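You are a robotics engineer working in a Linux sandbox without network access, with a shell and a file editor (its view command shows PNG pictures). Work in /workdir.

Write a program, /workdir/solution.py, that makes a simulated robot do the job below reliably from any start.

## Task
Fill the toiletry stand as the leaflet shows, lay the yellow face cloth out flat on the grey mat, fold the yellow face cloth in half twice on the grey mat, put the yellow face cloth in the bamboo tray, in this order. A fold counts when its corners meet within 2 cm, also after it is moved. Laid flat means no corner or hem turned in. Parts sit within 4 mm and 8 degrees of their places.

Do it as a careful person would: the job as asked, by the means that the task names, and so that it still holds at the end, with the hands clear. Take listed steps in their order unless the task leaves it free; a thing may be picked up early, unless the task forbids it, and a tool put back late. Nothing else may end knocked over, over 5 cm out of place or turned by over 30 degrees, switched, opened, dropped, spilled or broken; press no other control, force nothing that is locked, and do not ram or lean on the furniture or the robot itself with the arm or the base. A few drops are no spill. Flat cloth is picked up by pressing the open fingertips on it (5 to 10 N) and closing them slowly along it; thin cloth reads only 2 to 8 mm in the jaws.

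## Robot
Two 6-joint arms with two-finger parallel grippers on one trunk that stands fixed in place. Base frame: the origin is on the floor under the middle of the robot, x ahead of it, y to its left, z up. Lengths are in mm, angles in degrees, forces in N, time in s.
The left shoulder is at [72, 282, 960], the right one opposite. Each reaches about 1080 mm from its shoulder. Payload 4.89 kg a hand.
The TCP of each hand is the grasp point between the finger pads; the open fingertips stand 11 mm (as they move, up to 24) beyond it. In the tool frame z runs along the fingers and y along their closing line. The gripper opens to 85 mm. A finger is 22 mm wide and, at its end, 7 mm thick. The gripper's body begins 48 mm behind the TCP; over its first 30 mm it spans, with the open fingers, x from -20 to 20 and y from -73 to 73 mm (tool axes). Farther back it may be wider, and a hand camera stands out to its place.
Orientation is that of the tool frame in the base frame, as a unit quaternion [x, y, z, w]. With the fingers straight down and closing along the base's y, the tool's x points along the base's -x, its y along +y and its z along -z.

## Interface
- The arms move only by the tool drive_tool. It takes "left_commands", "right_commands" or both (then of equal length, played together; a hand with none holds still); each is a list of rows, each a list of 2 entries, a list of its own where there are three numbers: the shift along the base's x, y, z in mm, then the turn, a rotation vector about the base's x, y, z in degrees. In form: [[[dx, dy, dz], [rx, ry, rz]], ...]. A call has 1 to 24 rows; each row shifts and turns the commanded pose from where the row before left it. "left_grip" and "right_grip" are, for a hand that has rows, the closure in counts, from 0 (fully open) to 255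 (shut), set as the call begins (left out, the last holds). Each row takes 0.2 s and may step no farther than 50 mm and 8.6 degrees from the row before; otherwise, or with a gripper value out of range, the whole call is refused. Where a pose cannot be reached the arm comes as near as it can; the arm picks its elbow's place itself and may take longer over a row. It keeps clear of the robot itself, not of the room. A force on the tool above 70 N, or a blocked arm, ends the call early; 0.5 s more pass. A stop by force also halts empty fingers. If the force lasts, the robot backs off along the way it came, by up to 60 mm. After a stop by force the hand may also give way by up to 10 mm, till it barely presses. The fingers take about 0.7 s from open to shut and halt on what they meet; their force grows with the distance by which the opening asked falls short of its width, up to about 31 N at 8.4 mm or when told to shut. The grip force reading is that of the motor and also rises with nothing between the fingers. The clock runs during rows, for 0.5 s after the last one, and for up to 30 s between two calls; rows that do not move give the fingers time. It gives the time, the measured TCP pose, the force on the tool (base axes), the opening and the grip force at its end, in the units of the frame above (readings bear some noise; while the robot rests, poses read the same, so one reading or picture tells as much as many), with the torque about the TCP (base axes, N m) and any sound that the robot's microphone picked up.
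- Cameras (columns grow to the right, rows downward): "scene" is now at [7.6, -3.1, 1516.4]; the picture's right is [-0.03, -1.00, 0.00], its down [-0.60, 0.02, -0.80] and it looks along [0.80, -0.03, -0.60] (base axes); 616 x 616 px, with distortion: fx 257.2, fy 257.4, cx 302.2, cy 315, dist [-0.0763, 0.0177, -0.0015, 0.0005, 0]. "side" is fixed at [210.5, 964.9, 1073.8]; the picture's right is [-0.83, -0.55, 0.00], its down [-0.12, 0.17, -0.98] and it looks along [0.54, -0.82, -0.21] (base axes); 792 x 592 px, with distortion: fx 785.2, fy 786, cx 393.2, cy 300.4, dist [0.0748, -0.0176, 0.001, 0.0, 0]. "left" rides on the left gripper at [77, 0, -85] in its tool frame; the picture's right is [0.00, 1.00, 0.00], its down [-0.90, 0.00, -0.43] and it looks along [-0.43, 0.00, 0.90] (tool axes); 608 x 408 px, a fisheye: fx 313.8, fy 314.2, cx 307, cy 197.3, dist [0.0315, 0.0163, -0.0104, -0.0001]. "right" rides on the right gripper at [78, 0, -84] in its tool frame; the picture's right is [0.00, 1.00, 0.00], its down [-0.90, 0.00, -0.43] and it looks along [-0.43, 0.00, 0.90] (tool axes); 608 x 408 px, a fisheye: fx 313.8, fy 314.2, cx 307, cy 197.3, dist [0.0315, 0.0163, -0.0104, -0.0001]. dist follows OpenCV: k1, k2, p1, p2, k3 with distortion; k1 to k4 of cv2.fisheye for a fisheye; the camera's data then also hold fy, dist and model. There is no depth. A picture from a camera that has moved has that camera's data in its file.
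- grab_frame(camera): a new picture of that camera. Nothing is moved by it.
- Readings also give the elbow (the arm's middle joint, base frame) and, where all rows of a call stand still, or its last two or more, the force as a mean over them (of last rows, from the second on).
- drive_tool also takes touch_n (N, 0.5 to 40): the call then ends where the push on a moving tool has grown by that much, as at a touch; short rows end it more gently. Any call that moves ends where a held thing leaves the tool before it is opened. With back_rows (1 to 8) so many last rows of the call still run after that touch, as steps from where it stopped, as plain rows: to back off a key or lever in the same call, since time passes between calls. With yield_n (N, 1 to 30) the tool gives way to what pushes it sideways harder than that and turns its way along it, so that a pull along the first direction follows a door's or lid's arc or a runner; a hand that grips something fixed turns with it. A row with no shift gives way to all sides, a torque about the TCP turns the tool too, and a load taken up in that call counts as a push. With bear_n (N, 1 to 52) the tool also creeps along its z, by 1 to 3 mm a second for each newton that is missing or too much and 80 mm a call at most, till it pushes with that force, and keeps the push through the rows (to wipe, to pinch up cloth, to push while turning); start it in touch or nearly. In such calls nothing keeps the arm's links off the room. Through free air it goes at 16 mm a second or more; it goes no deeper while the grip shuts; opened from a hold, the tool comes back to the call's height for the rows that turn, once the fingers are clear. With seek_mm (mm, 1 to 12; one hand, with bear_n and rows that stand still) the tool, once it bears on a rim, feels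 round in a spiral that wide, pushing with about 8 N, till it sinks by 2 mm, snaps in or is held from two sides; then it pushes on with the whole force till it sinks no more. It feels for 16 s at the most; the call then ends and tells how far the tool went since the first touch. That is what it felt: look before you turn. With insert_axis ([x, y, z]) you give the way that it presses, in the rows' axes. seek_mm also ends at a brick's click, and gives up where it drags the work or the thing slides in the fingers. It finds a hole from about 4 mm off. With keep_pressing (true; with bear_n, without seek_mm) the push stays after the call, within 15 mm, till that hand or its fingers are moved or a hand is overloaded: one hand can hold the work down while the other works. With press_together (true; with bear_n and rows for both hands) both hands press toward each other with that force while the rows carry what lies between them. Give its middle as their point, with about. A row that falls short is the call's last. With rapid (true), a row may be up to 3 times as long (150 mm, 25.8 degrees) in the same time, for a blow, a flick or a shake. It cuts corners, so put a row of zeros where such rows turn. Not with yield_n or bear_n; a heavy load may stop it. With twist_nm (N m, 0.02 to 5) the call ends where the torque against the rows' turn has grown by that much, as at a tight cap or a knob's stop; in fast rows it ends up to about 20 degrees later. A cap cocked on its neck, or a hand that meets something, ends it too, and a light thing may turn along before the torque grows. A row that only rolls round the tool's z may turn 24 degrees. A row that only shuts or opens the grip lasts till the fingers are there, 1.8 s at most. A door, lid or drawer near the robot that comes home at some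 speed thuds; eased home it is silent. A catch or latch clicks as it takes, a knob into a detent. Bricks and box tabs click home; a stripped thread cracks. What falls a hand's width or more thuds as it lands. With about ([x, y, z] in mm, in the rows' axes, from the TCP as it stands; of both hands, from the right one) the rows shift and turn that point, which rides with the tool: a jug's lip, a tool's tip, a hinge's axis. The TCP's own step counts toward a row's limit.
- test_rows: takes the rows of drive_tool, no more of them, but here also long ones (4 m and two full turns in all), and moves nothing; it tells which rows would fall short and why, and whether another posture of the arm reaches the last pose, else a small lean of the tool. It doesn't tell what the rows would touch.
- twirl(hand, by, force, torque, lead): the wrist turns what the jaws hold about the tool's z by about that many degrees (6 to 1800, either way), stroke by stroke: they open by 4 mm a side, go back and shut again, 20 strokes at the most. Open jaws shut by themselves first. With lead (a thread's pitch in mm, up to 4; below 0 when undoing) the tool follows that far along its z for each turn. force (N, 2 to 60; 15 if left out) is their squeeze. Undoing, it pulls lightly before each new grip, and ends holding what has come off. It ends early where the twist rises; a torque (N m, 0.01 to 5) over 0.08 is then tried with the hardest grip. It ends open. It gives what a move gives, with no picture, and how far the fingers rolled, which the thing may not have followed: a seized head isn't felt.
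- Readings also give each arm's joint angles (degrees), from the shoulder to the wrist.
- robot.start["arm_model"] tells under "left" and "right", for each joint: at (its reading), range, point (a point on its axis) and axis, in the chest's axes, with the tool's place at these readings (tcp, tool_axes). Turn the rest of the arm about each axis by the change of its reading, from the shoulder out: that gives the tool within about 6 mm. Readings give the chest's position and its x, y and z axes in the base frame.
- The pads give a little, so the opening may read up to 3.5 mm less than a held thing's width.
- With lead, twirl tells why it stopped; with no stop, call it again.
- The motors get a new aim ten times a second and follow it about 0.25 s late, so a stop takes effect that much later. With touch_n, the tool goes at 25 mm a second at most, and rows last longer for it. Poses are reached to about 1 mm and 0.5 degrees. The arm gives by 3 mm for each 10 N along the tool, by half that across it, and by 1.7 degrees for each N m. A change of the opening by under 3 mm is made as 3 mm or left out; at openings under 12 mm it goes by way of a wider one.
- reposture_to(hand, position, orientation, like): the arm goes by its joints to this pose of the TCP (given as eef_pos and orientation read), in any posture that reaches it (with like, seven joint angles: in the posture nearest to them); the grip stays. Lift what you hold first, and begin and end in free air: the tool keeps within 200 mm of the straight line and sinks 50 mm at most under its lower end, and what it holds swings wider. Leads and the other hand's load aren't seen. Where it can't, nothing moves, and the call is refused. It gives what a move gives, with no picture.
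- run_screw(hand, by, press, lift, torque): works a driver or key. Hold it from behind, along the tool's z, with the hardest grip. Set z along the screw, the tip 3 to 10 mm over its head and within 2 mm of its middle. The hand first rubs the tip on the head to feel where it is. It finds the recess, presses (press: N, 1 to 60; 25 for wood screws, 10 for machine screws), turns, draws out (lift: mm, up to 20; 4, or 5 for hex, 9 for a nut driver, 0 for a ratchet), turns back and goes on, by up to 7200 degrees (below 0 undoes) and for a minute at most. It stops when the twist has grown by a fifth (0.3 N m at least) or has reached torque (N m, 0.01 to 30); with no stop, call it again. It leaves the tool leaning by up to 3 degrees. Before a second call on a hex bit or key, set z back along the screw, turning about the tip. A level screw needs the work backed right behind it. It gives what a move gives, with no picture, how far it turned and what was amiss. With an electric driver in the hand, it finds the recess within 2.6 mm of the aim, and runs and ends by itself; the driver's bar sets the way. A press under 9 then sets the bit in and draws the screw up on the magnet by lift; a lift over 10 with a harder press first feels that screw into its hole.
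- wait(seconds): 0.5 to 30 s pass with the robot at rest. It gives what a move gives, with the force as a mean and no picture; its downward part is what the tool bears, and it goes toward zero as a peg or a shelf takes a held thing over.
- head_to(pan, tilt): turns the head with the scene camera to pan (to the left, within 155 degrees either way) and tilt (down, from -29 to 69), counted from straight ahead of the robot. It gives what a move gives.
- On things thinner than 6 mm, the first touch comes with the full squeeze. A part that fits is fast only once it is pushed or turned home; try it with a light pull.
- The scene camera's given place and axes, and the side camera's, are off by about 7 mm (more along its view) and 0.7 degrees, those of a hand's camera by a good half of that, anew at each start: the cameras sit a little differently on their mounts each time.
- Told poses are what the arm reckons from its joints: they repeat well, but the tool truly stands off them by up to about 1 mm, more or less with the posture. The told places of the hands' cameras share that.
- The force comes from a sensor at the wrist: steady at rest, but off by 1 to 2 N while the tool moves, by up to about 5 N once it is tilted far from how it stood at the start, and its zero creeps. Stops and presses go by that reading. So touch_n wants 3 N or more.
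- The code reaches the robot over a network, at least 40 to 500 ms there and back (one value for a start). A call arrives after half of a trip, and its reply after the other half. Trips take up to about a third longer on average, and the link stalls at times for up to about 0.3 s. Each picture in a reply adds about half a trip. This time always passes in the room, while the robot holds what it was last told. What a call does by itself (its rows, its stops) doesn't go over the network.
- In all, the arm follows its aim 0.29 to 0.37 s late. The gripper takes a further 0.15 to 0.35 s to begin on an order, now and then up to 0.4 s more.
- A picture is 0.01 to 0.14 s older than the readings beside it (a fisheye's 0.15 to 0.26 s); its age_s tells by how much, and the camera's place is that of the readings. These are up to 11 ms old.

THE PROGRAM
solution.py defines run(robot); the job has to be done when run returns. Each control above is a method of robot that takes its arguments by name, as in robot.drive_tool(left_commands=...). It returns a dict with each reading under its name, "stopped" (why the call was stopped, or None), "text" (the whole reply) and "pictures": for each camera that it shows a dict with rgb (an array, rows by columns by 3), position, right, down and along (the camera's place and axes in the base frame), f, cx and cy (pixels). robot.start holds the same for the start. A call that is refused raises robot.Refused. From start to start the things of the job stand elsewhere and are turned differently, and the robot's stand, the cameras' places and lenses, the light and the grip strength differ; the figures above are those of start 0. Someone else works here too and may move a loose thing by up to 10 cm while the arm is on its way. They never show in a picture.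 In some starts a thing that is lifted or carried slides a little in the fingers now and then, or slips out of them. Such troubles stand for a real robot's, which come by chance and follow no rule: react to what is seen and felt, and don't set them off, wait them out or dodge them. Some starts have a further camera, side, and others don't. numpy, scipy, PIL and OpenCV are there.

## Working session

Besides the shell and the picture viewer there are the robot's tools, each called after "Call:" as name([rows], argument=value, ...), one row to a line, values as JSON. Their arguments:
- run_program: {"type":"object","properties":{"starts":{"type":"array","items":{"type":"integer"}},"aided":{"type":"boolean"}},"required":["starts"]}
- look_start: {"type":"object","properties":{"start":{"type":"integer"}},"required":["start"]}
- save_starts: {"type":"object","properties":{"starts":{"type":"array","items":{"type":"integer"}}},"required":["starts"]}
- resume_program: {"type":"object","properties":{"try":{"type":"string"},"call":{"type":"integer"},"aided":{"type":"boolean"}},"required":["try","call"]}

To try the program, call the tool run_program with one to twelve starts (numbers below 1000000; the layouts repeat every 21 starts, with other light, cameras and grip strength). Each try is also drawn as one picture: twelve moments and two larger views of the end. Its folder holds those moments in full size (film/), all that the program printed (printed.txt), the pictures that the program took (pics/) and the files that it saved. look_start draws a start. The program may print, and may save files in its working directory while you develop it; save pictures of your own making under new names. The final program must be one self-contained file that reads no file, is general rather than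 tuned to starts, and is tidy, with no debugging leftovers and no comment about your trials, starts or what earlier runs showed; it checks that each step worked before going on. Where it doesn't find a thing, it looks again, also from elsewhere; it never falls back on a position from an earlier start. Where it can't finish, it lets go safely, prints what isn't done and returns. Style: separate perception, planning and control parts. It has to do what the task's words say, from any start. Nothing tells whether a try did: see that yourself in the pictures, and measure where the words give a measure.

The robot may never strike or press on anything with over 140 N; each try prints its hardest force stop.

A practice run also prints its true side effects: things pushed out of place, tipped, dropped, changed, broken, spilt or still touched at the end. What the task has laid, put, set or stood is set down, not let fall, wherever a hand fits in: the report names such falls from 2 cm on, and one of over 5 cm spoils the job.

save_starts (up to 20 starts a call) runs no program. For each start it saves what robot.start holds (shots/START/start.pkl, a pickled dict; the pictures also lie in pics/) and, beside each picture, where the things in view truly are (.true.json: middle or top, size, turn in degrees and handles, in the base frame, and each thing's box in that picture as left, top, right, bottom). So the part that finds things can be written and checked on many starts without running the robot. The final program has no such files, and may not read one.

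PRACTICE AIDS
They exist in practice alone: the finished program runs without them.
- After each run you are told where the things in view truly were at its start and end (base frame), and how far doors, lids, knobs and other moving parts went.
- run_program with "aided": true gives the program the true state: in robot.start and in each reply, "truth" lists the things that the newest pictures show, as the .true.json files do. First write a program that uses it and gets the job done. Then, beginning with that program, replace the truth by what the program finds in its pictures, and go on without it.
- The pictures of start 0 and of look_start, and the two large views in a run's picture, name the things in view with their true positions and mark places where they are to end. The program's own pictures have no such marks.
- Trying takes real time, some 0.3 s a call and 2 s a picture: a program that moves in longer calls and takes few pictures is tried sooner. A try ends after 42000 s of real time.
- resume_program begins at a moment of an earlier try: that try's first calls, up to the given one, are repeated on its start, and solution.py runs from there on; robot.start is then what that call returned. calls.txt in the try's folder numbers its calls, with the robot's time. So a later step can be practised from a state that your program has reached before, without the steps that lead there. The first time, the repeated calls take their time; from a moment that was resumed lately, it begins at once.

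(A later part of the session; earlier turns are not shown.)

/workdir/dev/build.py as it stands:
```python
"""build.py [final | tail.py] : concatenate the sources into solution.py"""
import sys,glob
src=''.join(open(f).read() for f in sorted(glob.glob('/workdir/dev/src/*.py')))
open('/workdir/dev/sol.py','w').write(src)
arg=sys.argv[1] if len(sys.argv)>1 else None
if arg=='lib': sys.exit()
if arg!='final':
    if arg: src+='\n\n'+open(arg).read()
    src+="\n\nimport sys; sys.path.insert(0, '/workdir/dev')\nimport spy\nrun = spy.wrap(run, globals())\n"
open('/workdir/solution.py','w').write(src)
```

```bash
cd /workdir/dev; cat src/50_job.py src/54_cloth.py src/60_run.py
```

```text
# ======================================================================================================
# The job
# ======================================================================================================

def parking_pose(hand):
    return Pose([500, 480 * SIDE[hand], USUAL_TABLE_HEIGHT + 360])


class Workplace:
    """The arms with their cameras calibrated, the mat from which all searches start, and the table's edge."""

    def __init__(self, arms):
        self.arms = arms
        self.mat = self._locate_mat()
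        views = {hand: self._look_round_mat(hand) for hand in HANDS}
        self.mat, arms.mount = calibrate(views, self.mat)
        arms.white, arms.mat = {hand: table_colour(views[hand], self.mat) for hand in HANDS}, self.mat
        self.table_z = self.mat.z - MAT_THICKNESS
        for hand in HANDS:
            for view in views[hand]:
                view.white = arms.white[hand]
        self.edge = find_table_edge(views["left"] + views["right"], self.mat)

    def above_mat(self, x, y, height, yaw=0.0, lean=(0.0, 0.0)):
        return Pose(at_height(self.mat.centre + [x, y], self.mat.z + height), yaw, lean)

    def level_at(self, point):
        """The height of the mat or the table under a point."""
        return self.mat.z if self.mat.outside_by(point) < 0 else self.table_z

    def region(self, x, y, size):
        """A piece of the table, counted from the mat's middle."""
        return Rect(self.mat.centre + [x, y], 0.0, np.array(size, float), self.table_z)

    def _locate_mat(self):
        height = USUAL_TABLE_HEIGHT + 390
        self.arms.travel({"right": parking_pose("right")}, height - 30)
        for x, y in ((660, 60), (660, 220), (660, -100), (560, 60), (760, 60)):
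            self.arms.travel({"left": Pose([x, y, height], 0, (6, 0))}, height - 30, FULL_OPENING)
            mat = find_mat(self.arms.look("left"))
            if mat:
                return mat
        raise Trouble("the grey mat is not to be seen")

    def _look_round_mat(self, hand):
        side, views = SIDE[hand], []
        for x, y, height, yaw, lean in ((-110, 10, 375, 0, 6), (-100, 0, 190, 0, 0), (-20, -50, 250, 90, 0),
                                        (-60, 60, 220, -45, 25), (0, 100, 330, -90, 0), (30, 50, 220, -150, 0)):
            pose = self.above_mat(x, side * y, height, side * yaw, lean * heading(side * yaw))
            self.arms.go(hand, pose, opening=FULL_OPENING, settle=2)
            views.append(self.arms.look(hand))
        self.arms.go(hand, self.above_mat(-180, 350 * side, 350), parking_pose(hand))
        return views


class ClothJob:
    """Spreads the cloth on the mat, folds it twice and lays it in the tray."""

    MOST_STEPS = 40
    PRESS = 7.0
    EMPTY, FOUR_LAYERS = 1.5, 7.0    # the least that the jaws read with one layer and with four

    def __init__(self, place, bodies, stand):
        self.place, self.arms, self.mat = place, place.arms, place.mat
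        self.bodies, self.stand, self.tray = bodies, stand, None
        self.safe_height = place.table_z + 170
        self.shunned, self.stretchings = [], 0    # places not to pinch again at once; stretchings in a row

    @property
    def around(self):
        return Surroundings(self.mat, self.place.edge, self.bodies, [self.stand] + walls_of(self.tray))

    def run(self):
        """Look at the cloth and do the step that is due, till it lies folded in the tray."""
        self.locate_tray()
        folds = 0
        for _ in range(self.MOST_STEPS):
            cloth = self.locate_cloth(layers=2 ** folds)
            if folds == 2 and judge_folded(cloth, 2, 2):
                if self.take_to_tray(cloth):
                    return
                folds = 0
            elif folds and judge_folded(cloth, 2, 1):
                folds = 1 + self.fold(cloth, plan_second_fold(cloth, self.around), 30)
            elif judge_flat(cloth, self.mat):
                self.shunned, self.stretchings = [], 0
                folds = int(self.fold(cloth, plan_first_fold(cloth, self.around), 25))
            else:
                folds = 0
                self.spread(cloth)
        raise Trouble("the cloth does not stay flat or folded")

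    # Looking

    def aside(self, hand):
        return self.place.above_mat(-200, 430 * SIDE[hand], 300)

    def stand_aside(self, hands):
        for hand in hands:
            if norm(self.arms.pose(hand).pos - self.aside(hand).pos) > 20:
                self.arms.travel({hand: self.aside(hand)}, self.safe_height)

    def view_from(self, hand, pose):
        """A picture from a pose, with the other hand out of the way."""
        self.arms.travel({hand: pose, OTHER[hand]: self.aside(OTHER[hand])}, self.safe_height, FULL_OPENING)
        return self.arms.look(hand)

    def locate_tray(self):
        for lookout in ((-60, -330, 360), (-120, -300, 300), (-40, -420, 360), (0, -240, 360), (-120, -450, 300)):
            view = self.view_from("right", self.place.above_mat(*lookout))
            self.tray = find_tray(view, self.place.region(0, -350, (700, 700)))
            if self.tray:
                return
        raise Trouble("the tray is not to be seen")

    def over_mat(self):
        return self.place.above_mat(-110, 10, 375, 0, (6, 0))

    def locate_cloth(self, layers):
        """The cloth: on the mat, or else wherever it lies."""
        z = self.mat.z + CLOTH_THICKNESS * (layers - 0.4)
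        cloth = find_cloth(self.view_from("left", self.over_mat()), z)
        if cloth and cloth.is_whole and self.mat.outside_by(cloth.centre) < 0:
            return cloth
        for lookout in ((40, -330, 330), (-170, -330, 360), (40, -100, 360), (-40, -520, 360), (-170, 100, 360)):
            cloth = cloth or find_cloth(self.view_from("right", self.place.above_mat(*lookout)), z)
        if cloth is None:
            raise Trouble("the cloth is not to be seen")
        for _ in range(3):
            hand = "left" if cloth.centre[1] > 0 else "right"
            cloth = find_cloth(self.view_from(hand, Pose(at_height(cloth.centre - [70, 0], z + 330))), z) or cloth
            if cloth.is_whole:
                break
        return cloth

    # Handling

    def holding(self, hands):
        return [hand for hand in hands if self.EMPTY < self.arms.opening(hand) < 30]

    def pinch(self, pinch, cloth):
        """Press the open fingertips on the cloth and close them along it. Says whether all hold cloth."""
        hands = list(pinch.poses)
        self.stand_aside([hand for hand in HANDS if hand not in hands + self.holding(HANDS)])
        stopped = self.arms.travel({hand: pose.up(45) for hand, pose in pinch.poses.items()}, self.safe_height, pinch.opening)
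        if stopped or not judge_unmoved(self.arms.look(hands[0]), cloth):
            return False
        if self.arms.move({hand: [pose] for hand, pose in pinch.poses.items()}, step=5, touch_n=self.PRESS) == "fell short":
            return False
        for _ in range(4):
            self.arms.bear(hands, self.PRESS)
            if all(self.arms.force(hand)[2] > 0.6 * self.PRESS for hand in hands):
                break
        for opening in pinch.gathering:
            self.arms.move({hand: [self.arms.pose(hand).moved(pinch.advance)] for hand in hands},
                           dict.fromkeys(hands, opening), settle=1, bear_n=self.PRESS)
        self.arms.set_opening(hands, 0)
        self.arms.move({hand: [self.arms.pose(hand).up(14)] for hand in hands}, step=7, settle=1)
        return self.holding(hands) == hands

    def lead(self, ways, step=22):
        """Move hands that hold the cloth. Says whether they got there and still hold it."""
        return not self.arms.move(ways, step=step, settle=1) and self.holding(ways) == list(ways)

    def release(self, hands, opening=40):
        """Open the fingers and draw them out of the cloth, backward along their length and up."""
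        self.arms.set_opening(hands, opening)
        ways = {}
        for hand in hands:
            pose = self.arms.pose(hand)
            back = at_height(-pose.axes[:2, 2], 0)
            ways[hand] = [pose.moved(30 * back).up(25), pose.moved(60 * back).up(120)]
        self.arms.move(ways, step=20)

    def give_up_hold(self):
        """Let go of the cloth; if it hangs from a hand or is held beside the mat, first lay it on the mat."""
        hands = self.holding(HANDS)
        places = [tips_of(self.arms.pose(hand)) for hand in hands]
        if any(place[2] > self.mat.z + 70 or self.mat.outside_by(place) > 0 for place in places):
            hand = hands[-1]
            self.release([OTHER[hand]])
            self.stand_aside([OTHER[hand]])
            pose = self.arms.pose(hand)
            way = [self.place.above_mat(x, SIDE[hand] * y, height, pose.yaw) for x, y, height in ((50, -40, 400), (-100, 100, 55))]
            self.arms.go(hand, pose.at(at_height(pose.pos, self.mat.z + 400)), *way, step=25)
            self.release([hand])
        else:
            self.release(HANDS)

    # The steps

    def spread(self, cloth):
        """Lift the cloth and lay it on the mat flatter than it was: by two corners if they show, else by a tip."""
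        pinch = plan_corner_pair(cloth, self.around, self.shunned) if self.stretchings < 3 else None
        tip, tip_pinch = plan_first_tip(cloth, self.around, self.shunned) or (None, None)
        self.stretchings = self.stretchings + 1 if pinch else 0
        if pinch:
            done = self.pinch(pinch, cloth) and self.stretch(away=True)
        elif tip:
            pinch = tip_pinch
            done = self.pinch(pinch, cloth) and self.unfurl(tip)
        else:
            pinch = plan_middle_pinch(cloth, self.around)
            if pinch is None:
                raise Trouble("the cloth lies where the hands cannot pinch it")
            done = self.pinch(pinch, cloth) and self.lead({hand: [pose.up(100)] for hand, pose in pinch.poses.items()})
        if done:
            self.shunned = [tips_of(self.arms.pose(hand))[:2] for hand in self.holding(HANDS)]
        else:
            self.shunned = self.shunned[-4:] + [tips_of(pose)[:2] for pose in pinch.poses.values()]
        self.give_up_hold()

    def stretch(self, away):
        """Let the cloth hang between both hands and lay it on the mat."""
        def poses():
            return {hand: self.arms.pose(hand) for hand in HANDS}

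        if not self.lead(plan_stretching(poses(), self.mat, away)[0], 30):
            return False
        slack = CLOTH_SIDE - 2 * FROM_SIDE + 6 - norm(tips_of(poses()["left"]) - tips_of(poses()["right"]))
        if slack > 0:
            apart = {hand: [pose.moved([0, SIDE[hand] * slack / 2, 0])] for hand, pose in poses().items()}
            self.arms.move(apart, step=1.5, touch_n=3)
        return self.lead(plan_stretching(poses(), self.mat, away)[1], 25)

    def unfurl(self, tip):
        """Draw the cloth out across the mat by one tip; then take it by a second one too, and stretch it."""
        hanging, laying = plan_unfurling(self.arms.pose("right"), tip, self.mat)
        if not (self.lead({"right": hanging}, 35) and self.lead({"right": laying}, 25)):
            return False
        self.arms.travel({"left": self.over_mat()}, self.safe_height, FULL_OPENING)
        cloth = find_cloth(self.arms.look("left"), self.mat.z + 3)
        pinch = cloth and plan_second_tip(cloth, self.arms.pose("right").pos[:2], self.around)
        return pinch is None or self.pinch(pinch, cloth) and self.stretch(away=False)

    def fold(self, cloth, plan, opening):
        """Carry a fold out and open the fingers so far. Says whether they took the cloth all the way."""
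        if plan is None:
            self.spread(cloth)
            return False
        pinch, ways = plan
        if not (self.pinch(pinch, cloth) and self.lead(ways, 20)):
            self.give_up_hold()
            return False
        self.release(list(ways), opening)
        return True

    def push(self, way):
        """Set the open fingertips down behind the folded cloth and push it over the mat."""
        self.stand_aside(["left"])
        self.arms.travel({"right": way[0].up(42)}, self.safe_height, FULL_OPENING)
        if not self.arms.go("right", way[0].up(1), step=4, touch_n=4):
            self.arms.go("right", *way, step=7, settle=1)
        pose = self.arms.pose("right")
        pose = pose.moved(at_height(12 * heading(pose.yaw), 3))
        self.arms.go("right", pose, pose.up(60), step=20)

    def grip_at_edge(self, grip):
        """Take the overhanging corner from above and below. Says whether the jaws hold all four layers."""
        before = grip.moved(at_height(-70 * unit(grip.lean), 0))
        self.arms.travel({"right": before}, self.safe_height, 78)
        if not self.arms.go("right", grip, step=5, touch_n=6, settle=1):
            self.arms.set_opening(["right"], 0)
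            if self.FOUR_LAYERS < self.arms.opening("right") < 30:
                return True
            self.arms.set_opening(["right"], 78)
        self.arms.go("right", before, step=10)
        return False

    def pick_folded(self, cloth):
        """Push the corner where all layers end over the table's edge, and take it there. Gives the grip, or None."""
        quarter = cloth.corners_from(-self.mat.axes.sum(0))
        for _ in range(5):
            way = plan_push(quarter, self.around)
            if plan_edge_grip(quarter, self.around) is None:
                self.push(way)
            self.locate_tray()
            view = self.view_from("right", Pose(way[-1].pos + at_height(-70 * heading(way[-1].yaw), 217)))
            cloth = find_cloth(view, self.mat.z + 10)
            if not (cloth and judge_folded(cloth, 2, 2)):
                return None
            quarter = cloth.corners_from(-heading(way[-1].yaw + 45))
            grip = plan_edge_grip(quarter, self.around)
            if grip and self.grip_at_edge(grip):
                return grip
        return None

    def take_to_tray(self, cloth):
        """Lay the folded cloth in the tray. Says whether it lies in there, still folded."""
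        grip = self.pick_folded(cloth)
        if grip is None:
            return False
        lifting, laying = plan_carry(grip, self.tray, self.mat)
        if not (self.lead(lifting, 20) and self.lead(laying, 16)):
            self.give_up_hold()
            return False
        self.arms.set_opening(["right"], 36)
        pose = self.arms.pose("right")
        back = pose.moved(-50 * pose.axes[:, 2])
        self.arms.go("right", back, back.up(80), step=12)
        self.locate_tray()
        view = self.view_from("right", Pose(at_height(self.tray.centre - [50, 0], self.tray.z + 185)))
        cloth = find_cloth(view, self.tray.z - 5)
        return bool(cloth and judge_folded(cloth, 2, 2) and self.tray.outside_by(cloth.outline).max() < 0)


def withdraw(arms):
    """Set down whatever a hand still holds, then take both hands up and back, clear of everything."""
    for hand in HANDS:
        pose = arms.pose(hand)
        if arms.is_gripping(hand):
            arms.go(hand, pose.at(at_height(pose.pos, USUAL_TABLE_HEIGHT + 20)), step=5, touch_n=4)
            arms.set_opening([hand], min(FULL_OPENING, arms.opening(hand) + 25))
            arms.go(hand, arms.pose(hand).up(120), step=25)
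    arms.travel({hand: parking_pose(hand) for hand in HANDS}, USUAL_TABLE_HEIGHT + 200, FULL_OPENING)


def run(robot):
    arms = Arms(robot)
    to_do = ["fill the toiletry stand", "lay the cloth flat, fold it twice and put it in the tray"]
    try:
        place = Workplace(arms)
        stand_job = StandJob(place)
        stand_job.run()
        to_do.pop(0)
        ClothJob(place, stand_job.others(None), stand_job.stand).run()
        print("Done: the stand is filled, and the folded cloth lies in the tray.")
    except (Trouble, robot.Refused) as reason:
        print(f"Stopped: {reason}. Not done: {'; '.join(to_do)}.")
    try:
        withdraw(arms)
    except robot.Refused as reason:
        print(f"The hands are not withdrawn: {reason}")
```

```bash
cd /workdir/dev; cat src/22_parts.py
```

```text
# ------------------------------------------------------------------------------------------------------
# The parts, the stand and the tray
# ------------------------------------------------------------------------------------------------------

UPRIGHT = 8.0   # the most that an upright part seems to lean
WEAKEST_EDGE, GOOD_FIT = 0.05, 0.6
FAIR_MATCH, GOOD_MATCH, SURE_MATCH = 0.3, 0.5, 0.75


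def silhouette_edges(view, clear, body, reach):
    """For each solid of the body: the edges near its silhouette, as edges_between gives them."""
    silhouettes, edges = [view.project(solid) for solid in body.solids], []
    reach = reach * view.scale_at(body.middle)
    image = view.likeness(SOAP.colour) if body.part is SOAP else view.rgb  # a dark gap rings the soap in its dish
    for i, silhouette in enumerate(silhouettes):
        rim, normals = along_hull(silhouette, 32 if i else 64)
        for in_front in silhouettes[i + 1:]:
            visible = beyond_hull(in_front, rim) > reach / 2
            rim, normals = rim[visible], normals[visible]
        edges.append(edges_between(image, clear, rim - normals * reach, rim + normals * reach))
    return edges


def match(view, clear, body):
    """From 0 to 1: how well the picture agrees with the body, in its outline and in its colour."""
    scale, shares = view.scale_at(body.middle), []
    for solid, (pixels, steps) in zip(body.solids, silhouette_edges(view, clear, body, max(2.2, 4 / scale))):
        agreeing = (np.abs(beyond_hull(view.project(solid), pixels)) < 1.2 + 0.5 * scale) & (steps > WEAKEST_EDGE)
        shares.append(agreeing.sum() / max(np.isfinite(steps).sum(), 0.4 * len(steps), 1))
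    coloured = (view.likeness(body.part.colour) > 0.5) & (clear > 0.5)
    inside = view.shadow_of(body.solids[:1], 0) & ~view.shadow_of(body.solids[1:], 0) & (clear > 0.5)
    around = view.shadow_of(body.solids, int(8 * scale) + 2) & ~view.shadow_of(body.solids, int(1.5 * scale) + 1)
    filled = (coloured & inside).sum() / max(inside.sum(), 1)
    spilt = (coloured & around).sum() / max(around.sum(), 1)
    return float(np.mean(shares) * min(1.0, filled / 0.25) * (1 - spilt))


def fit_body(view, clear, body, shifts, turns=(), reaches=(6, 4, 2.5)):
    """Move a body till its silhouette lies on the picture's edges.
    shifts are vectors and turns are rotation vectors, each as long as that motion is likely to be."""
    shifts, turns = np.reshape(shifts, (-1, 3)), np.reshape(turns, (-1, 3))
    scale, solids = view.scale_at(body.middle), [solid - body.middle for solid in body.solids]

    def motion(values):
        turn = Rotation.from_rotvec(values[len(shifts):] @ turns, degrees=True)
        return body.middle + values[:len(shifts)] @ shifts, turn

    def moved(values):
        place, turn = motion(values)
        return replace(body, foot=place + turn.apply(body.foot - body.middle), axis=turn.apply(body.axis))

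    def misfit(values, seen):
        place, turn = motion(values)
        return np.concatenate([beyond_hull(view.project(place + turn.apply(solid)), pixels) / scale
                               for solid, pixels in zip(solids, seen)] + [0.4 * values])

    values = np.zeros(len(shifts) + len(turns))
    for reach in reaches:
        seen = [pixels[step > WEAKEST_EDGE] for pixels, step in silhouette_edges(view, clear, moved(values), reach)]
        values = least_squares(misfit, values, args=(seen,), loss="cauchy", f_scale=reach / 5, ftol=1e-3).x
    return moved(values)


def spots_of(view, part, area):
    """Pixels in the middle of patches that have the part's colour and about its size."""
    z = area.z + part.profile[-1][0] * 0.75
    plan = Plan(view, area.centre, area.size.max() / 2, z, pitch=3.0)
    patch = plan.of(view.likeness(part.colour) * view.clear > 0.5)
    score = cv2.GaussianBlur(patch, (0, 0), part.radius / 6) - cv2.GaussianBlur(patch, (0, 0), part.radius / 1.5)
    peaks = (score > 0.15) & (score == cv2.dilate(score, disc(6))) & (area.outside_by(plan.points) < 0)
    return plan.pixels[peaks][np.argsort(-score[peaks])][:6]


def guesses_at(view, part, spot, z):
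    """The part on a level surface behind a pixel: upright, then on its side along the patch of its colour."""
    body_height = part.profile[-1][0]
    for share in (0.75, 0.55, 0.95):
        yield standing(part, view.to_plane(spot, z + body_height * share), z)
    plan = Plan(view, view.to_plane(spot, z + part.radius), body_height, z + part.radius)
    patch = plan.points[plan.of(view.likeness(part.colour) * view.clear) > 0.5]
    if part.height > 2 * part.radius and len(patch) > 10:
        middle, direction = line_through(patch)
        for axis in at_height([direction, -direction], 0):
            yield Body(part, at_height(middle, z + part.radius) - axis * body_height / 2, axis)


def guesses_on(view, part, spot, stand):
    """The part in a hole of the stand or on top of it, if the pixel shows a place there."""
    for hole in STAND_PARTS if part is not SOAP else [SOAP]:
        body = seated(part, stand).moved(at_height((hole.hole - part.hole) * stand.axes[0], 0))
        if norm(view.project(body.middle) - spot) < 30 * view.scale_at(body.middle):
            yield body
    yield from (body for body in guesses_at(view, part, spot, stand.z) if stand.outside_by(body.middle) < 5)


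def fit_resting(view, clear, body):
    """fit_body, by the motions that leave the body resting on a level surface."""
    return fit_body(view, clear, body, 10 * np.eye(3)[:2], 20 * UP if body.tilt > 45 else ())


def find_part(view, part, area, stand=None):
    """The part within an area, or None, and how well it matches. It may lie or lean, but more likely stands."""
    def rated(body):
        return body, match(view, view.clear, body) - 0.1 * (body.tilt > UPRIGHT)

    found = [(None, 0.0)]
    for spot in spots_of(view, part, area):
        guesses = chain(guesses_at(view, part, spot, area.z), guesses_on(view, part, spot, stand) if stand else ())
        found += [rated(fit_resting(view, view.clear, guess)) for guess in guesses]
        if max(quality for _, quality in found) > SURE_MATCH:
            break
    body, quality = max(found, key=lambda option: option[1])
    if body and quality < SURE_MATCH:
        leaning, better = rated(fit_body(view, view.clear, body, 10 * np.eye(3), 20 * np.eye(3), reaches=(9, 6, 4, 2.5)))
        if better > quality + 0.1 and leaning.axis @ body.axis < np.cos(np.radians(UPRIGHT)):
            body, quality = leaning, better
    return (body if quality > GOOD_MATCH else None), quality


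def find_again(view, body, others=()):
    """The body once more, near where it is thought to rest, or None."""
    clear, away = view.clear_of(others), at_height(unit(body.foot[:2] - view.origin[:2]), 0)
    fits = [fit_resting(view, clear, body.moved(shift * away)) for shift in (0, -5, 5)]
    found = max(fits, key=lambda fit: match(view, clear, fit))
    return found if match(view, clear, found) > GOOD_MATCH else None


def find_in_hand(view, body):
    """The held body, at another place only if it clearly is not where it was thought to be; or None."""
    slides = sorted(np.arange(-6, body.part.height - body.part.tip_height, 6), key=abs)
    fits = [fit_body(view, view.clear, body.moved(-slide * UP), np.diag([0.5, 0.5, 8]), reaches=(4, 2.5))
            for slide in slides]
    matches = [match(view, view.clear, fit) - 0.05 * (norm(fit.foot - body.foot) > 4) for fit in fits]
    found = fits[int(np.argmax(matches))]
    if max(matches) < GOOD_MATCH:
        return None
    return found if norm(found.foot - body.foot) > 4 else body


def find_seated(view, part, stand, others=()):
    """The part if it sits in its place in the stand, else None."""
    clear, place = view.clear_of(others), seated(part, stand)
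    found = fit_body(view, clear, place, 3 * np.eye(3)[:2], reaches=(3.5, 2.5))
    least_match, farthest = (FAIR_MATCH, 4.0) if part is SOAP else (GOOD_MATCH, 2.5)
    return found if match(view, clear, found) > least_match and norm(found.foot - place.foot) < farthest else None


def box_points(rect, height):
    """Points on the top and bottom rims of a box whose top is the rectangle."""
    rim = rect.rim(2, share=1.0)[0]
    return np.concatenate([at_height(rim, rect.z), at_height(rim, rect.z - height)])


def fit_box(view, likeness, clear, rect, height, holes=(), focus=None, reaches=(9, 5, 3)):
    """Move a box on the table till its outline lies on the edges of its colour and its holes, given as
    (place along it, radius), lie on dark discs. What is near the focus counts most.
    Gives the box and the share of the visible edges that agree with it."""
    darkness, arc = -np.log(view.lightness + 6), np.arange(-110, 111, 7.5)
    near_rims = [heading(arc + bearing(view.origin[:2] - rect.to_base([place, 0]))) for place, _ in holes]

    def outline(box):
        return view.to_plane(view.project(box_points(box, height)), box.z)

    def misfit(values, rim, discs):
        box = replace(rect, centre=values[:2], yaw=values[2])
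        errors = [beyond_hull(outline(box), rim) - values[3]]
        errors += [norm(box.to_local(disc) - [place, 0], axis=1) - radius - values[4]
                   for disc, (place, radius) in zip(discs, holes)]
        return np.concatenate(errors)

    def weighted(values, rim, discs):
        points = np.concatenate([rim, *discs])
        weight = 1 if focus is None else 0.3 + np.exp(-(norm(points - focus, axis=1) / 60) ** 2)
        drift = values - [*rect.centre, rect.yaw, 0, 0]
        return np.concatenate([misfit(values, rim, discs) * weight, drift * [0.02, 0.02, 0.05, 1, 1]])

    values, box = np.array([*rect.centre, rect.yaw, 0, 0]), rect
    for reach in reaches:
        edges = [view.level_edges(likeness, clear, *along_hull(outline(box), 120), box.z, reach)]
        edges += [view.level_edges(darkness, clear, box.to_base([place, 0]) + radius * ring, ring, box.z, reach)
                  for (place, radius), ring in zip(holes, near_rims)]
        rim, *discs = [view.to_plane(pixels[fall > 0.15], box.z) for pixels, fall in edges]
        values = least_squares(weighted, values, args=(rim, discs), loss="cauchy", f_scale=reach / 6).x
        box = replace(rect, centre=values[:2], yaw=values[2])
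    visible = sum(np.isfinite(fall).sum() for _, fall in edges)
    return box, float((np.abs(misfit(values, rim, discs)) < 1.5).sum() / max(visible, 50))


def fit_stand(view, stand, filled, bodies, focus=None):
    """The stand near where it is thought to be, and how well it fits. filled are the parts that are in it."""
    holes = [(part.hole, part.profile[0][1] + 1.2) for part in STAND_PARTS if part not in filled]
    clear = view.clear_of(list(bodies) + [seated(part, stand) for part in filled])
    return fit_box(view, view.likeness("walnut"), clear, stand, STAND_HEIGHT, holes, focus)


def boxes_of(view, likeness, area, size, height):
    """Rough places of boxes of this size and colour, with their length along their first axis."""
    plan = Plan(view, area.centre, area.size.max() / 2, area.z + height, pitch=2.0)
    patches = cv2.morphologyEx(opened(plan.of(likeness * view.clear) > 0.5, 1), cv2.MORPH_CLOSE, disc(3))
    for outline in plan.outlines(patches)[:4]:
        rect = enclosing_rect(outline, area.z + height)
        if rect.size[1] > 1.3 * rect.size[0]:
            rect = enclosing_rect(outline, rect.z, 90)
        if np.all(np.abs(rect.size - size - 8) < 28):
            yield replace(rect, size=size)


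def find_stand(view, area, filled):
    """The stand, with its first axis toward the mug's hole, or None."""
    best, best_fit = None, 0.55
    wood = np.max([view.likeness(name) for name in ["walnut"] + [part.colour for part in filled if part.cap]], axis=0)
    for rect in boxes_of(view, wood, area, STAND_SIZE, STAND_HEIGHT):
        for turn in (0, 180):
            stand, _ = fit_stand(view, replace(rect, yaw=rect.yaw + turn), filled, ())
            stand, fit = fit_stand(view, stand, filled, ())
            fit += 0.05 * sum(find_seated(view, part, stand) is not None for part in filled)
            if fit > best_fit:
                best, best_fit = stand, fit
    return best


def find_tray(view, area):
    """The tray's rim, or None."""
    wood = np.maximum(view.likeness("bamboo"), view.likeness("walnut")) * (view.yellowness < CLOTH_YELLOWNESS)
    for rect in boxes_of(view, wood, area, TRAY_SIZE, TRAY_HEIGHT):
        tray, fit = fit_box(view, wood, view.clear, rect, TRAY_HEIGHT)
        if fit > 0.4:
            return tray
    return None
```

```bash
cd /workdir/dev; cat src/30_plan_parts.py src/52_stand.py; cat spy.py
```

```text
# ======================================================================================================
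# Planning
# ======================================================================================================

def hand_spheres(pose, opening):
    """Spheres that cover the fingers, the gripper and its camera: their middles and their radii."""
    half = opening / 2
    paired = [(0, half + 3, tip_length(opening) - 10, 11), (0, half + 8, -10, 14), (0, half + 14, -35, 20),
              (0, 53, -63, 22), (0, 25, -68, 22)]
    spheres = np.array(paired + [(x, -y, z, radius) for x, y, z, radius in paired]
                       + [(0, 0, -105, 42), (0, 0, -150, 45), (83, 0, -98, 28), (-50, 0, -120, 28)])
    return pose.to_base(spheres[:, :3]), spheres[:, 3]


def clearance(pose, opening, bodies, boxes=()):
    """The narrowest gap between the hand and bodies, or boxes that are given by their tops."""
    middles, radii = hand_spheres(pose, opening)
    distances = [body.distance_to(middles) for body in bodies]
    distances += [np.hypot(np.maximum(box.outside_by(middles), 0), np.maximum(middles[:, 2] - box.z, 0))
                  for box in boxes]
    return min([np.inf] + [float((distance - radii).min()) for distance in distances])


def yaws_closing_along(direction, liked):
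    """The yaws at which the fingers close along a direction, the nearest to the liked one first."""
    return sorted(wrap(bearing(direction) - 90, 180) + np.array([-180, 0, 180]), key=lambda yaw: abs(yaw - liked))


def walls_of(tray):
    return [Rect(tray.to_base(normal * (tray.size - TRAY_WALL) / 2), tray.yaw,
                 np.where(normal, TRAY_WALL, tray.size), tray.z) for normal in SQUARE_NORMALS]


# ------------------------------------------------------------------------------------------------------
# Taking and placing the parts
# ------------------------------------------------------------------------------------------------------

AMPLE_CLEARANCE = 14.0
CARRY_MARGIN = 24.0


@dataclass(frozen=True)
class Transfer:
    """How a part gets to its place: the hand's pose and opening as it takes it, and its yaw as it lets go."""
    grasp: Pose
    opening: float
    place_yaw: float


def grasp_pose(body, yaw, lean):
    """The pose that takes an upright part, leaning about the closing line only."""
    part = body.part
    pose = Pose(body.foot + UP * (part.tip_height + 11 * np.sin(np.radians(abs(lean)))), yaw, lean * heading(yaw))
    along, tips = pose.axes[:, 2], tip_length(2 * part.radius)
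    return pose.moved(at_height(along * min(tips, part.height / 5), 0) - along * tips)


def release_opening(part):
    return 2 * part.radius + 14


def placing_pose(pose, body, foot, yaw):
    """The pose in which a hand that holds the body has its foot at a place, after turning it about the vertical."""
    turn = heading(yaw - pose.yaw)
    turned = Pose(pose.pos, yaw, pose.lean[0] * turn + pose.lean[1] * left_of(turn))
    return turned.moved(foot - body.carried(pose, turned).foot)


def plan_transfer(hand, body, goal, others, stand):
    """The way to take a part and to set it in its place that best keeps the hand clear of all else."""
    def best(place, lean, openings, boxes):
        """(merit, pose, opening) of the best grasp of a part at a place."""
        options = []
        for turn, opening in product(range(-105, 106, 15), openings):
            pose = grasp_pose(place, bearing(outward_from(hand, place.foot)) + turn, lean)
            if wrist_span(hand, pose.up(100)) < LONGEST_SPAN - 5:
                gap = min(clearance(pose, opening, others, boxes), AMPLE_CLEARANCE)
                options.append((gap - 0.06 * abs(turn) - 0.25 * (openings[0] - opening), pose, opening))
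        return max(options, key=lambda option: option[0], default=None)

    openings = [min(FULL_OPENING, 2 * body.part.radius + spare) for spare in (26, 14)]
    transfers = []
    for lean in range(0, 41, 4):
        take, place = best(body, lean, openings, [stand]), best(goal, lean, [release_opening(body.part)], [])
        if take and place:
            transfers.append((take[0] + place[0] - 0.2 * lean, Transfer(take[1], take[2], place[1].yaw)))
    if not transfers:
        raise Trouble(f"the {body.part.name} is out of reach")
    return max(transfers, key=lambda option: option[0])[1]


def fallen_grasps(hand, body, opening, table_z):
    """Poses within reach that take a lying or leaning part across its middle, and how awkward they are."""
    toward_top, tips = unit(body.axis[:2]), tip_length(2 * body.part.radius)
    for yaw, lean, roll in product(yaws_closing_along(left_of(toward_top), 0), range(-30, 51, 10), (0, -12, 12, -22, 22)):
        pose = Pose(body.middle, yaw, -lean * toward_top).turned(Rotation.from_rotvec(roll * body.axis, degrees=True))
        pose = pose.moved((10 - tips) * pose.axes[:, 2])
        lowest = pose.to_base(list(product((-11, 11), (-opening / 2 - 5, opening / 2 + 5), [tips])))[:, 2].min()
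        pose = pose.up(max(0, table_z + 1 - lowest))
        if yaw_is_possible(hand, pose.pos, pose.yaw) and wrist_span(hand, pose.up(60)) < LONGEST_SPAN:
            yield pose, 0.4 * abs(roll) + 0.1 * abs(lean)


def plan_righting(hand, body, spot, others, stand):
    """How to take a part that is not upright and to set it down at a free spot: upright if the hand can turn it
    so far, else on its side with its foot away from the robot. Gives the grasp, the opening and the last pose."""
    opening, options = min(FULL_OPENING, 2 * body.part.radius + 22), []
    table = Rect(spot[:2], 0.0, np.array([2000.0, 2000.0]), stand.z - STAND_HEIGHT - 4)
    hinge, outward = at_height(-left_of(unit(body.axis[:2])), 0), outward_from(hand, spot)
    for grasp, awkwardness in fallen_grasps(hand, body, opening, stand.z - STAND_HEIGHT):
        merit = min(clearance(grasp, opening, others, [stand, table]), 4) * 3 - awkwardness
        for tilt, turn in product((0, 90), range(-180, 180, 30)):
            pose = grasp.turned(Rotation.from_rotvec(turn * UP, degrees=True)
                                * Rotation.from_rotvec((body.tilt - tilt) * hinge, degrees=True))
            held = body.carried(grasp, pose)
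            pose = pose.moved(spot - at_height(held.middle, held.solids[0][:, 2].min()))
            if (norm(pose.lean) < 62 and yaw_is_possible(hand, spot, pose.yaw)
                    and wrist_span(hand, pose.up(150)) < LONGEST_SPAN and clearance(pose, opening, others, [stand, table]) > 2):
                worth = -40 - 10 * held.axis[:2] @ outward if tilt else (pose.lean @ outward - 2 * norm(pose.lean)) / 10
                options.append((merit + worth - abs(turn) / 60, grasp, pose))
    if not options:
        raise Trouble(f"the {body.part.name} has fallen where the hand cannot take it")
    _, grasp, pose = max(options, key=lambda option: option[0])
    return grasp, opening, pose


def carry_height(body, goal, others, stand):
    """How high the foot has to be for the straight way to the goal."""
    way = np.linspace(body.foot[:2], goal.foot[:2], 40)
    tops = [other.top for other in others
            if norm(way - other.middle[:2], axis=1).min() < body.part.radius + other.part.radius + 21]
    return max([stand.z] + tops) + CARRY_MARGIN


def tap_offsets():
    """Where to try a part on its hole, the likeliest first."""
    rings = [radius * heading(np.arange(count) * 360 / count + turn)
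             for radius, count, turn in ((1.7, 4, 0), (2.6, 4, 45), (3.6, 8, 0))]
    return np.concatenate([[[0, 0]], *rings])


class StandJob:
    """Puts the parts in the stand in the leaflet's order."""

    HAND, ATTEMPTS = "left", 10
    LOOKOUTS = ((-110, 330, 360), (0, 400, 360), (-120, 440, 250), (70, 440, 250), (70, 240, 250), (-120, 240, 250),
                (-110, 10, 375), (-30, 600, 300))

    def __init__(self, place):
        self.place, self.arms = place, place.arms
        self.area = place.region(45, 320, (540, 1000))
        self.safe_height = place.table_z + 170
        self.stand, self.filled, self.loose = None, [], {}
        self.held = None

    def run(self):
        self.search(LEAFLET_ORDER)
        for part in LEAFLET_ORDER:
            if not any(self.transfer(part) for _ in range(self.ATTEMPTS)):
                raise Trouble(f"the {part.name} does not get into the stand")
            self.filled.append(part)
            del self.loose[part]
        self.arms.travel({self.HAND: parking_pose(self.HAND)}, self.safe_height)

    def others(self, part):
        return ([body for other, body in self.loose.items() if other is not part]
                + [seated(other, self.stand) for other in self.filled])

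    def view_from(self, pose, opening=FULL_OPENING):
        self.arms.travel({self.HAND: pose}, self.safe_height, opening)
        return self.arms.look(self.HAND)

    def search(self, parts):
        """Look over the table, from as many places as it takes to find the stand and these parts."""
        stand, matches = None, {}
        for count, lookout in enumerate(self.LOOKOUTS, 1):
            view = self.view_from(self.place.above_mat(*lookout))
            stand = stand or find_stand(view, self.area, self.filled)
            for part in parts:
                body, quality = find_part(view, part, self.area, stand)
                if body and quality > matches.get(part, 0):
                    self.loose[part], matches[part] = body, quality
            if stand and len(matches) == len(parts) and count >= 2:
                self.stand = stand
                return
        raise Trouble("not to be seen: " + ", ".join(["the stand"] * (not stand)
                                                     + [f"the {p.name}" for p in parts if p not in matches]))

    def plan(self, body):
        return plan_transfer(self.HAND, body, seated(body.part, self.stand), self.others(body.part), self.stand)

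    def inspect(self, part):
        """Look at a part and its neighbours from above it. Gives the part, or None if it is not there."""
        if part not in self.loose:
            self.search([part])
        place = self.loose[part].middle
        view = self.view_from(self.plan(standing(part, place, self.place.table_z)).grasp.up(115))
        for other, body in list(self.loose.items()):
            if norm(body.middle - place) < 200:
                near = Rect(body.middle[:2], 0.0, np.array([270.0, 270.0]), self.place.level_at(body.middle))
                seen, quality = find_part(view, other, near, self.stand)
                if seen and (other is part or quality > SURE_MATCH):
                    self.loose[other] = seen
                elif other is part:
                    del self.loose[part]
                    return None
        return self.loose[part]

    def stand_up(self, body):
        """Take a part that lies or leans, and set it down on the mat, upright if the hand can turn it so far."""
        spot = self.place.above_mat(-50, 40, 0).pos
        grasp, opening, goal = plan_righting(self.HAND, body, spot, self.others(body.part), self.stand)
        self.arms.travel({self.HAND: grasp.up(60)}, self.safe_height, opening)
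        self.arms.go(self.HAND, grasp, step=5, touch_n=6, settle=1)
        self.arms.set_opening([self.HAND], 0)
        if self.holds(body.part) and not self.arms.travel({self.HAND: goal.up(35)}, self.safe_height + 20):
            self.arms.go(self.HAND, goal.up(-15), step=3, touch_n=4)
            self.loose[body.part] = body.carried(grasp, goal)
        self.let_go(body.part)

    def transfer(self, part):
        """One attempt to get a part into its place. Says whether it is there."""
        body = self.inspect(part)
        if body is None:
            return False
        if body.tilt > UPRIGHT:
            self.stand_up(body)
            return False
        if norm(body.foot - seated(part, self.stand).foot) < 3:
            return True
        transfer = self.plan(body)
        inserted = self.take(body, transfer) and self.carry(transfer) and self.insert(transfer.place_yaw)
        if self.held and not inserted:
            self.put_back(body, transfer.grasp.yaw)
        self.let_go(part)
        if inserted and self.is_seated(part):
            return True
        del self.loose[part]
        return False

    def holds(self, part):
        narrowest = min(radius for _, radius in part.profile + part.cap)
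        return 2 * narrowest - 6 < self.arms.opening(self.HAND) < 2 * part.radius + 4

    def take(self, body, transfer):
        """Grasp the part. Says whether it is between the fingers."""
        view = self.view_from(transfer.grasp.up(60), transfer.opening)
        seen = find_again(view, body, self.others(body.part))
        if seen is None or norm(seen.foot - body.foot) > 8:
            return False
        grasp = transfer.grasp.moved(seen.foot - body.foot)
        if self.arms.go(self.HAND, grasp.up(55), grasp, step=5, touch_n=8, settle=1):
            return False
        self.arms.set_opening([self.HAND], 0)
        self.held = seen if self.holds(body.part) else None
        return self.held is not None

    def move_held(self, foot, yaw, **options):
        """Take the held part's foot to a place. Says whether the part is still held."""
        if self.held:
            before = self.arms.pose(self.HAND)
            self.arms.go(self.HAND, placing_pose(before, self.held, foot, yaw), **options)
            self.held = self.held.carried(before, self.arms.pose(self.HAND)) if self.holds(self.held.part) else None
        return self.held is not None

    def move_and_watch(self, foot, yaw):
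        """move_held through free air, then look how the part sits. Gives the view, or None if it sits badly."""
        if not self.move_held(foot, yaw, step=22, settle=2):
            return None
        view = self.arms.look(self.HAND)
        seen = find_in_hand(view, self.held)
        self.held = seen or self.held
        return view if seen else None

    def carry(self, transfer):
        """Bring the held part just over its place, and find the stand anew from there. Says whether that worked."""
        part = self.held.part
        goal = seated(part, self.stand)
        height = carry_height(self.held, goal, self.others(part), self.stand)
        for foot, yaw in ((at_height(self.held.foot, height), transfer.grasp.yaw),
                          (at_height(goal.foot, height), transfer.place_yaw),
                          (goal.foot + UP * (part.sinks + 20), transfer.place_yaw)):
            view = self.move_and_watch(foot, yaw)
            if view is None:
                return False
            if foot[2] == height and norm(foot[:2] - goal.foot[:2]) > 1:
                continue
            stand, fit = fit_stand(view, self.stand, self.filled, [self.held], goal.foot[:2])
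            if fit < GOOD_FIT:
                return False
        self.stand = stand
        return True

    def insert(self, yaw):
        """Lower the part into its hole; where it lands on the rim, try a little to the side. Says whether it sank in."""
        part = self.held.part
        seat = seated(part, self.stand).foot
        for offset in tap_offsets():
            goal = seat + at_height(offset, 0)
            for _ in range(2):
                self.move_held(goal + UP * (part.sinks + 6), yaw, settle=1)
            if not self.move_held(goal - 8 * UP, yaw, step=2.5, touch_n=4):
                return False
            if self.held.foot[2] > seat[2] + 3:
                before = self.arms.pose(self.HAND)
                self.arms.bear([self.HAND], 10, rows=8, yield_n=2)
                self.held = self.held.carried(before, self.arms.pose(self.HAND))
            if self.held.foot[2] < seat[2] + part.sinks / 2:
                self.move_held(at_height(self.held.foot, seat[2] - 8), yaw, step=2.5, touch_n=4)
                return True
            if not self.move_and_watch(at_height(self.held.foot, seat[2] + part.sinks + 20), yaw):
                return False
        return False

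    def put_back(self, origin, yaw):
        """Set the held part down where it stood, allowing for its hanging lower than is thought."""
        height = carry_height(self.held, origin, self.others(origin.part), self.stand) + origin.part.height / 2
        self.move_held(at_height(self.held.foot, height), self.arms.pose(self.HAND).yaw, step=22)
        self.move_held(at_height(origin.foot, height), yaw, step=22, settle=1)
        self.move_held(origin.foot - 10 * UP, yaw, step=5, touch_n=4)

    def let_go(self, part):
        """Open the fingers a little and rise clear."""
        self.arms.set_opening([self.HAND], max(release_opening(part), self.arms.opening(self.HAND)))
        self.held, pose = None, self.arms.pose(self.HAND)
        self.arms.go(self.HAND, pose.up(40), pose.at(at_height(pose.pos, max(self.safe_height, pose.pos[2] + 40))),
                     step=25, settle=2)

    def is_seated(self, part):
        view = self.arms.look(self.HAND)
        self.stand, _ = fit_stand(view, self.stand, self.filled + [part], (), seated(part, self.stand).foot[:2])
        in_front = [body for body in self.others(part) if body.part.hole < part.hole]
        return find_seated(view, part, self.stand, in_front) is not None
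"""Development only: logs calls, saves views with the truth."""
import sys,pickle,time,functools,traceback,os
import numpy as np
np.set_printoptions(precision=1,suppress=True,linewidth=200)
CUR=None
def where(skip=('_drive','drive_tool','grab_frame','move','go','look','set_opening','bear','traced','align','call','travel','view_from','move_held')):
    f=sys._getframe(2)
    while f and (f.f_code.co_name in skip or f.f_code.co_name.startswith('<')): f=f.f_back
    return f.f_code.co_name if f else '?'
class Spy:
    def __init__(s,robot,G):
        s.r=robot; s.G=G; s.start=robot.start; s.Refused=robot.Refused; s.n=0; s.state=robot.start; s.truth={}; s.note(robot.start); s.arms=None
    def note(s,o):
        for t in o.get('truth') or []:
            if 'centre' in t or t['name']=='grey mat':
                old=s.truth.get(t['name']); s.truth[t['name']]=t
                if old and 'centre' in t and 'cloth' not in t['name'] and (np.linalg.norm(np.array(old['centre'])-t['centre'])>2.5 or abs(old.get('tilt',0)-t.get('tilt',0))>2):
                    print('      T',t['name'],t['centre'],'tilt',t.get('tilt'))
                if 'cloth' in t['name'] and (not old or np.abs(np.array(old['own_corners'])-t['own_corners']).max()>1.5):
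                    print('      C',np.array(t['own_corners']).astype(int).tolist(),t['lies_open'],int(t['top_z']))
    def call(s,name,kw):
        t=time.time(); o=getattr(s.r,name)(**kw); s.n+=1; s.state=o
        txt=f"[{s.n}] {where()} t={o['t']:.0f}"
        for h in ('left','right'):
            if h+'_commands' in kw or kw.get('hand')==h:
                P=s.G['Pose'].from_reading(o[h+'_eef_pos'],o[h+'_orientation'],0)
                txt+=f" {h[0].upper()}{P.pos} y{P.yaw:.0f} l{P.lean.round().astype(int)} F{np.array(o[h+'_ft_force']).round().astype(int)} w{o[h+'_grip_width']} g{o[h+'_gripper_force']:.0f}"
        txt+=''.join(f' {k}={v}' for k,v in kw.items() if 'commands' not in k and 'grip' not in k)
        if o.get('stopped'): txt+=' STOP '+o['stopped'].replace('stopped in ','').replace('the force on the tool changed by as much as was asked','touch').split(';')[0][:90]
        if o.get('sound'): txt+=' SOUND '+str(o['sound'])[:60]
        if 'seek_mm' in kw or os.environ.get('FULL'): txt+=' TEXT '+o['text'][:300].replace('\n',' | ')
        print(txt); s.note(o); return o
    def drive_tool(s,**kw): return s.call('drive_tool',kw)
    def wait(s,**kw): return s.call('wait',kw)
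    def reposture_to(s,**kw): return s.call('reposture_to',kw)
    def test_rows(s,**kw): s.n+=1; return s.r.test_rows(**kw)
    def grab_frame(s,camera):
        o=s.r.grab_frame(camera=camera); s.n+=1; w=where(); s.note(o)
        if camera in('left','right'):
            d=dict(picture=o['pictures'][camera],hand=camera,pos=s.state[camera+'_eef_pos'],quat=s.state[camera+'_orientation'],opening=s.state[camera+'_grip_width'],truth=o.get('truth'),known=dict(s.truth))
            if s.arms: d.update(mount=s.arms.mount[camera],white=s.arms.white[camera],mat=s.arms.mat and (s.arms.mat.centre,s.arms.mat.yaw,s.arms.mat.size,s.arms.mat.z))
            pickle.dump(d,open(f'v{s.n:03d}_{w}.pkl','wb'))
        print(f'[{s.n}] look {camera} {w}')
        return o
def short(v):
    if isinstance(v,np.ndarray): return str(v) if v.size<13 else f'<{v.shape}>'
    if isinstance(v,(float,np.floating)): return f'{v:.2f}'
    if isinstance(v,(list,tuple)): return '('+', '.join(short(x) for x in v[:8])+')'
    if isinstance(v,dict): return '{'+', '.join(f'{short(k)}:{short(x)}' for k,x in v.items())+'}'
    n=type(v).__name__
    if n=='Pose': return f'Pose({v.pos} y{v.yaw:.0f} l{v.lean.round()})'
    if n=='Part': return v.name
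    if n=='Tip': return f'Tip({v.pos} a{v.angle:.0f} f{v.flaw:.1f})'
    if n=='Cloth': return f'Cloth({v.size} b{v.bluntness:.1f} w{v.waviness:.1f} whole={v.is_whole} {v.corners.round().astype(int).tolist()})' if v.bluntness<30 else f'Cloth(at {v.centre} whole={v.is_whole})'
    if hasattr(v,'__dataclass_fields__'): return n+'('+', '.join(short(getattr(v,k)) for k in v.__dataclass_fields__)+')'
    return str(v)
def wrap(run,G):
    def wrapped(robot):
        global CUR
        out=sys.stdout; sys.stdout=open('log.txt','w',buffering=1)
        CUR=s=Spy(robot,G)
        init=G['Arms'].__init__
        def init2(a,*x,**k): init(a,*x,**k); s.arms=a
        G['Arms'].__init__=init2
        def trace(f,name):
            @functools.wraps(f)
            def traced(*a,**k):
                t=time.process_time(); r=f(*a,**k); dt=time.process_time()-t
                print(f'   > {name} {short(r)[:330]}'+(f' ({dt:.1f}s)' if dt>.5 else '')); return r
            return traced
        for name,f in list(G.items()):
            if callable(f) and name.startswith(('find_','plan_','calibrate','fit_stand','judge_')) and name not in('find_part','plan_tip_pinch','plan_transfer','plan_first_tip'): G[name]=trace(f,name)
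        try: run(s)
        except BaseException: traceback.print_exc(file=sys.stdout); print('CRASH',file=out)
        print('END'); sys.stdout=out
    return wrapped
def load(f,S):
    d=pickle.load(open(f,'rb'))
    v=S.View(d['picture'],S.Pose.from_reading(d['pos'],d['quat'],0),d['opening'],np.r_[d.get('mount',np.zeros(6)),0,0][:8],d.get('white',np.ones(3)),S.Rect(*d['mat']) if d.get('mat') else S.Rect(np.array(d['known']['grey mat']['top'][:2]),0.,np.array([348.,358.]),743.) if 'grey mat' in d['known'] else None)
    v.truth={t['name']:t for t in d['truth'] or [] if 'centre' in t or t['name']=='grey mat'}; v.known=d['known']; v.hand=d['hand']; v.file=f
    return v
def variant():
    import fcntl
    with open('/workdir/dev/queue.txt','r+') as f:
        fcntl.flock(f,fcntl.LOCK_EX); L=f.read().splitlines(); f.seek(0); f.truncate(); f.write('\n'.join(L[1:]))
    v=eval('dict('+L[0]+')'); print('VARIANT',v); return v
def resumed(G,robot,run):
    """a ClothJob with the calibration of an earlier run"""
    import glob
    D=[pickle.load(open(f,'rb')) for f in sorted(glob.glob(f'/workdir/runs/{run}/v*.pkl'))[13:20]]
    arms=G['Arms'](robot)
    for d in D: arms.mount[d['hand']]=d['mount']; arms.white[d['hand']]=d['white']
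    K=D[-1]['known']; Rect=G['Rect']; p=G['Workplace'].__new__(G['Workplace']); p.arms=arms; p.table_z=740.
    p.mat=Rect(np.array(K['grey mat']['top'][:2]),0.,np.array([348.,358.]),743.)
    arms.mat=p.mat; p.edge=G['Edge'](p.mat.centre-[205,0],np.array([1.,0]))
    t=K['toiletry stand']; st=Rect(np.array(t['centre'][:2]),t['yaw']+90,G['STAND_SIZE'],762.)
    j=G['ClothJob'](p,[G['seated'](q,st) for q in G['LEAFLET_ORDER']],st)
    t=K['bamboo tray']; j.tray=Rect(np.array(t['centre'][:2]),t['yaw']+90,G['TRAY_SIZE'],766.)
    return j
```

```bash
cd /workdir/dev; python3 build.py tail_loop.py; python3 -c "import ast;ast.parse(open('/workdir/solution.py').read())"; cat res.py stages.py
```

```text
"""res.py run : short result of each try"""
import sys,glob,re,ast,numpy as np,collections
for d in sorted(glob.glob('/workdir/runs/%03d_*'%int(sys.argv[1]))):
    try: L=open(d+'/log.txt').read().splitlines()
    except: print(d,'no log'); continue
    t=[l for l in L if ' t=' in l][-1].split(' t=')[1].split()[0]
    C=[l for l in L if l.startswith('      C')]
    c=np.array(ast.literal_eval(C[-1][8:C[-1].rindex(']')+1])); D=c[:,None]-c[None]; b=c[c[:,2].argmin()]
    n=lambda k:sum(k in l for l in L)
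    print(d[18:],'t',t,'takes',n('look left take'),'pairs',n('> plan_stretching')//2,'unf',n('> plan_unfurling'),'f1',n('> plan_first_fold'),'f2',n('> plan_second_fold'),'slides',n('look right pick_folded'),'carry',n('> plan_carry'),'xy %.0f 3d %.0f'%(np.linalg.norm(D[...,:2],axis=2).max(),np.linalg.norm(D,axis=2).max()),(c[np.argsort(c[:,2])][1:]-b).tolist(),[l[:110] for l in L if re.match('Stopped|Done|.*Error',l)])
"""stages.py run : true corner offsets (cloth frame) and perceived sizes after each stage"""
import sys,glob,numpy as np,re,ast
M={}
for r in sys.argv[1:]:
  for d in sorted(glob.glob('/workdir/runs/%03d_*'%int(r))):
    L=open(d+'/log.txt').read().splitlines(); out=[]; c=None; last=None; order=None; stage='fold2'
    for i,l in enumerate(L):
        if l.startswith('      C'): c=np.array(eval(l[8:l.rindex(']')+1]))
        if '> plan_second_fold' in l: order=None; stage='fold2'
        if '> plan_push' in l or '> plan_slide' in l: stage='push'
        if '> plan_carry' in l: stage='tray'
        if '> find_cloth Cloth([' in l: last=(re.sub(r'\s+',' ',l[l.index('(')+1:l.index(' whole')]),c,np.array(ast.literal_eval(l[l.index('[['):l.rindex(']]')+2]),float))
        m=re.search(r'> (judge_folded|judge_flat) (\w+)',l)
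        if m and last and (m[2]=='True' or m[1]=='judge_folded'):
            s,q,K=last; last=None
            if m[1]=='judge_flat': out.append(f'flat {s} z{(q[:,2]-746).tolist()}')
            elif np.ptp(q[:,:2],axis=0).max()>150:
                P=q[np.argsort(-q[:,1])]; o=[np.diff(p[np.argsort(p[:,2])],axis=0)[0].tolist() for p in (P[:2],P[2:])]; out.append(f'half {m[2][0]} {s} {o}'); M.setdefault('half',[]).append(o)
            else:
                if order is None: order=np.argsort(q[:,2])
                b=q[order].astype(float); D=q[:,None]-q[None]; K=np.roll(K,-np.linalg.norm(K-q[:,:2].mean(0),axis=1).argmin(),0); u=K[2]-K[0]; a=np.arctan2(u[1],u[0])-np.pi/4
                o=b[1:]-b[0]; o[:,:2]=o[:,:2]@np.array([[np.cos(a),-np.sin(a)],[np.sin(a),np.cos(a)]]); xy=np.linalg.norm(D[...,:2],axis=2).max()
                out.append(f'{stage:5s} {m[2][0]} {s} {o.round().astype(int).tolist()} xy{xy:.0f}')
                if xy<35: M.setdefault(stage,[]).append(o)
    if out: print(d[14:]); print('\n'.join('  '+o.replace(', ',',') for o in out))
for k,v in M.items(): print(k,len(v),'mean',np.mean(v,0).round(1).tolist(),'sd',np.std(v,0).round(1).tolist())
```

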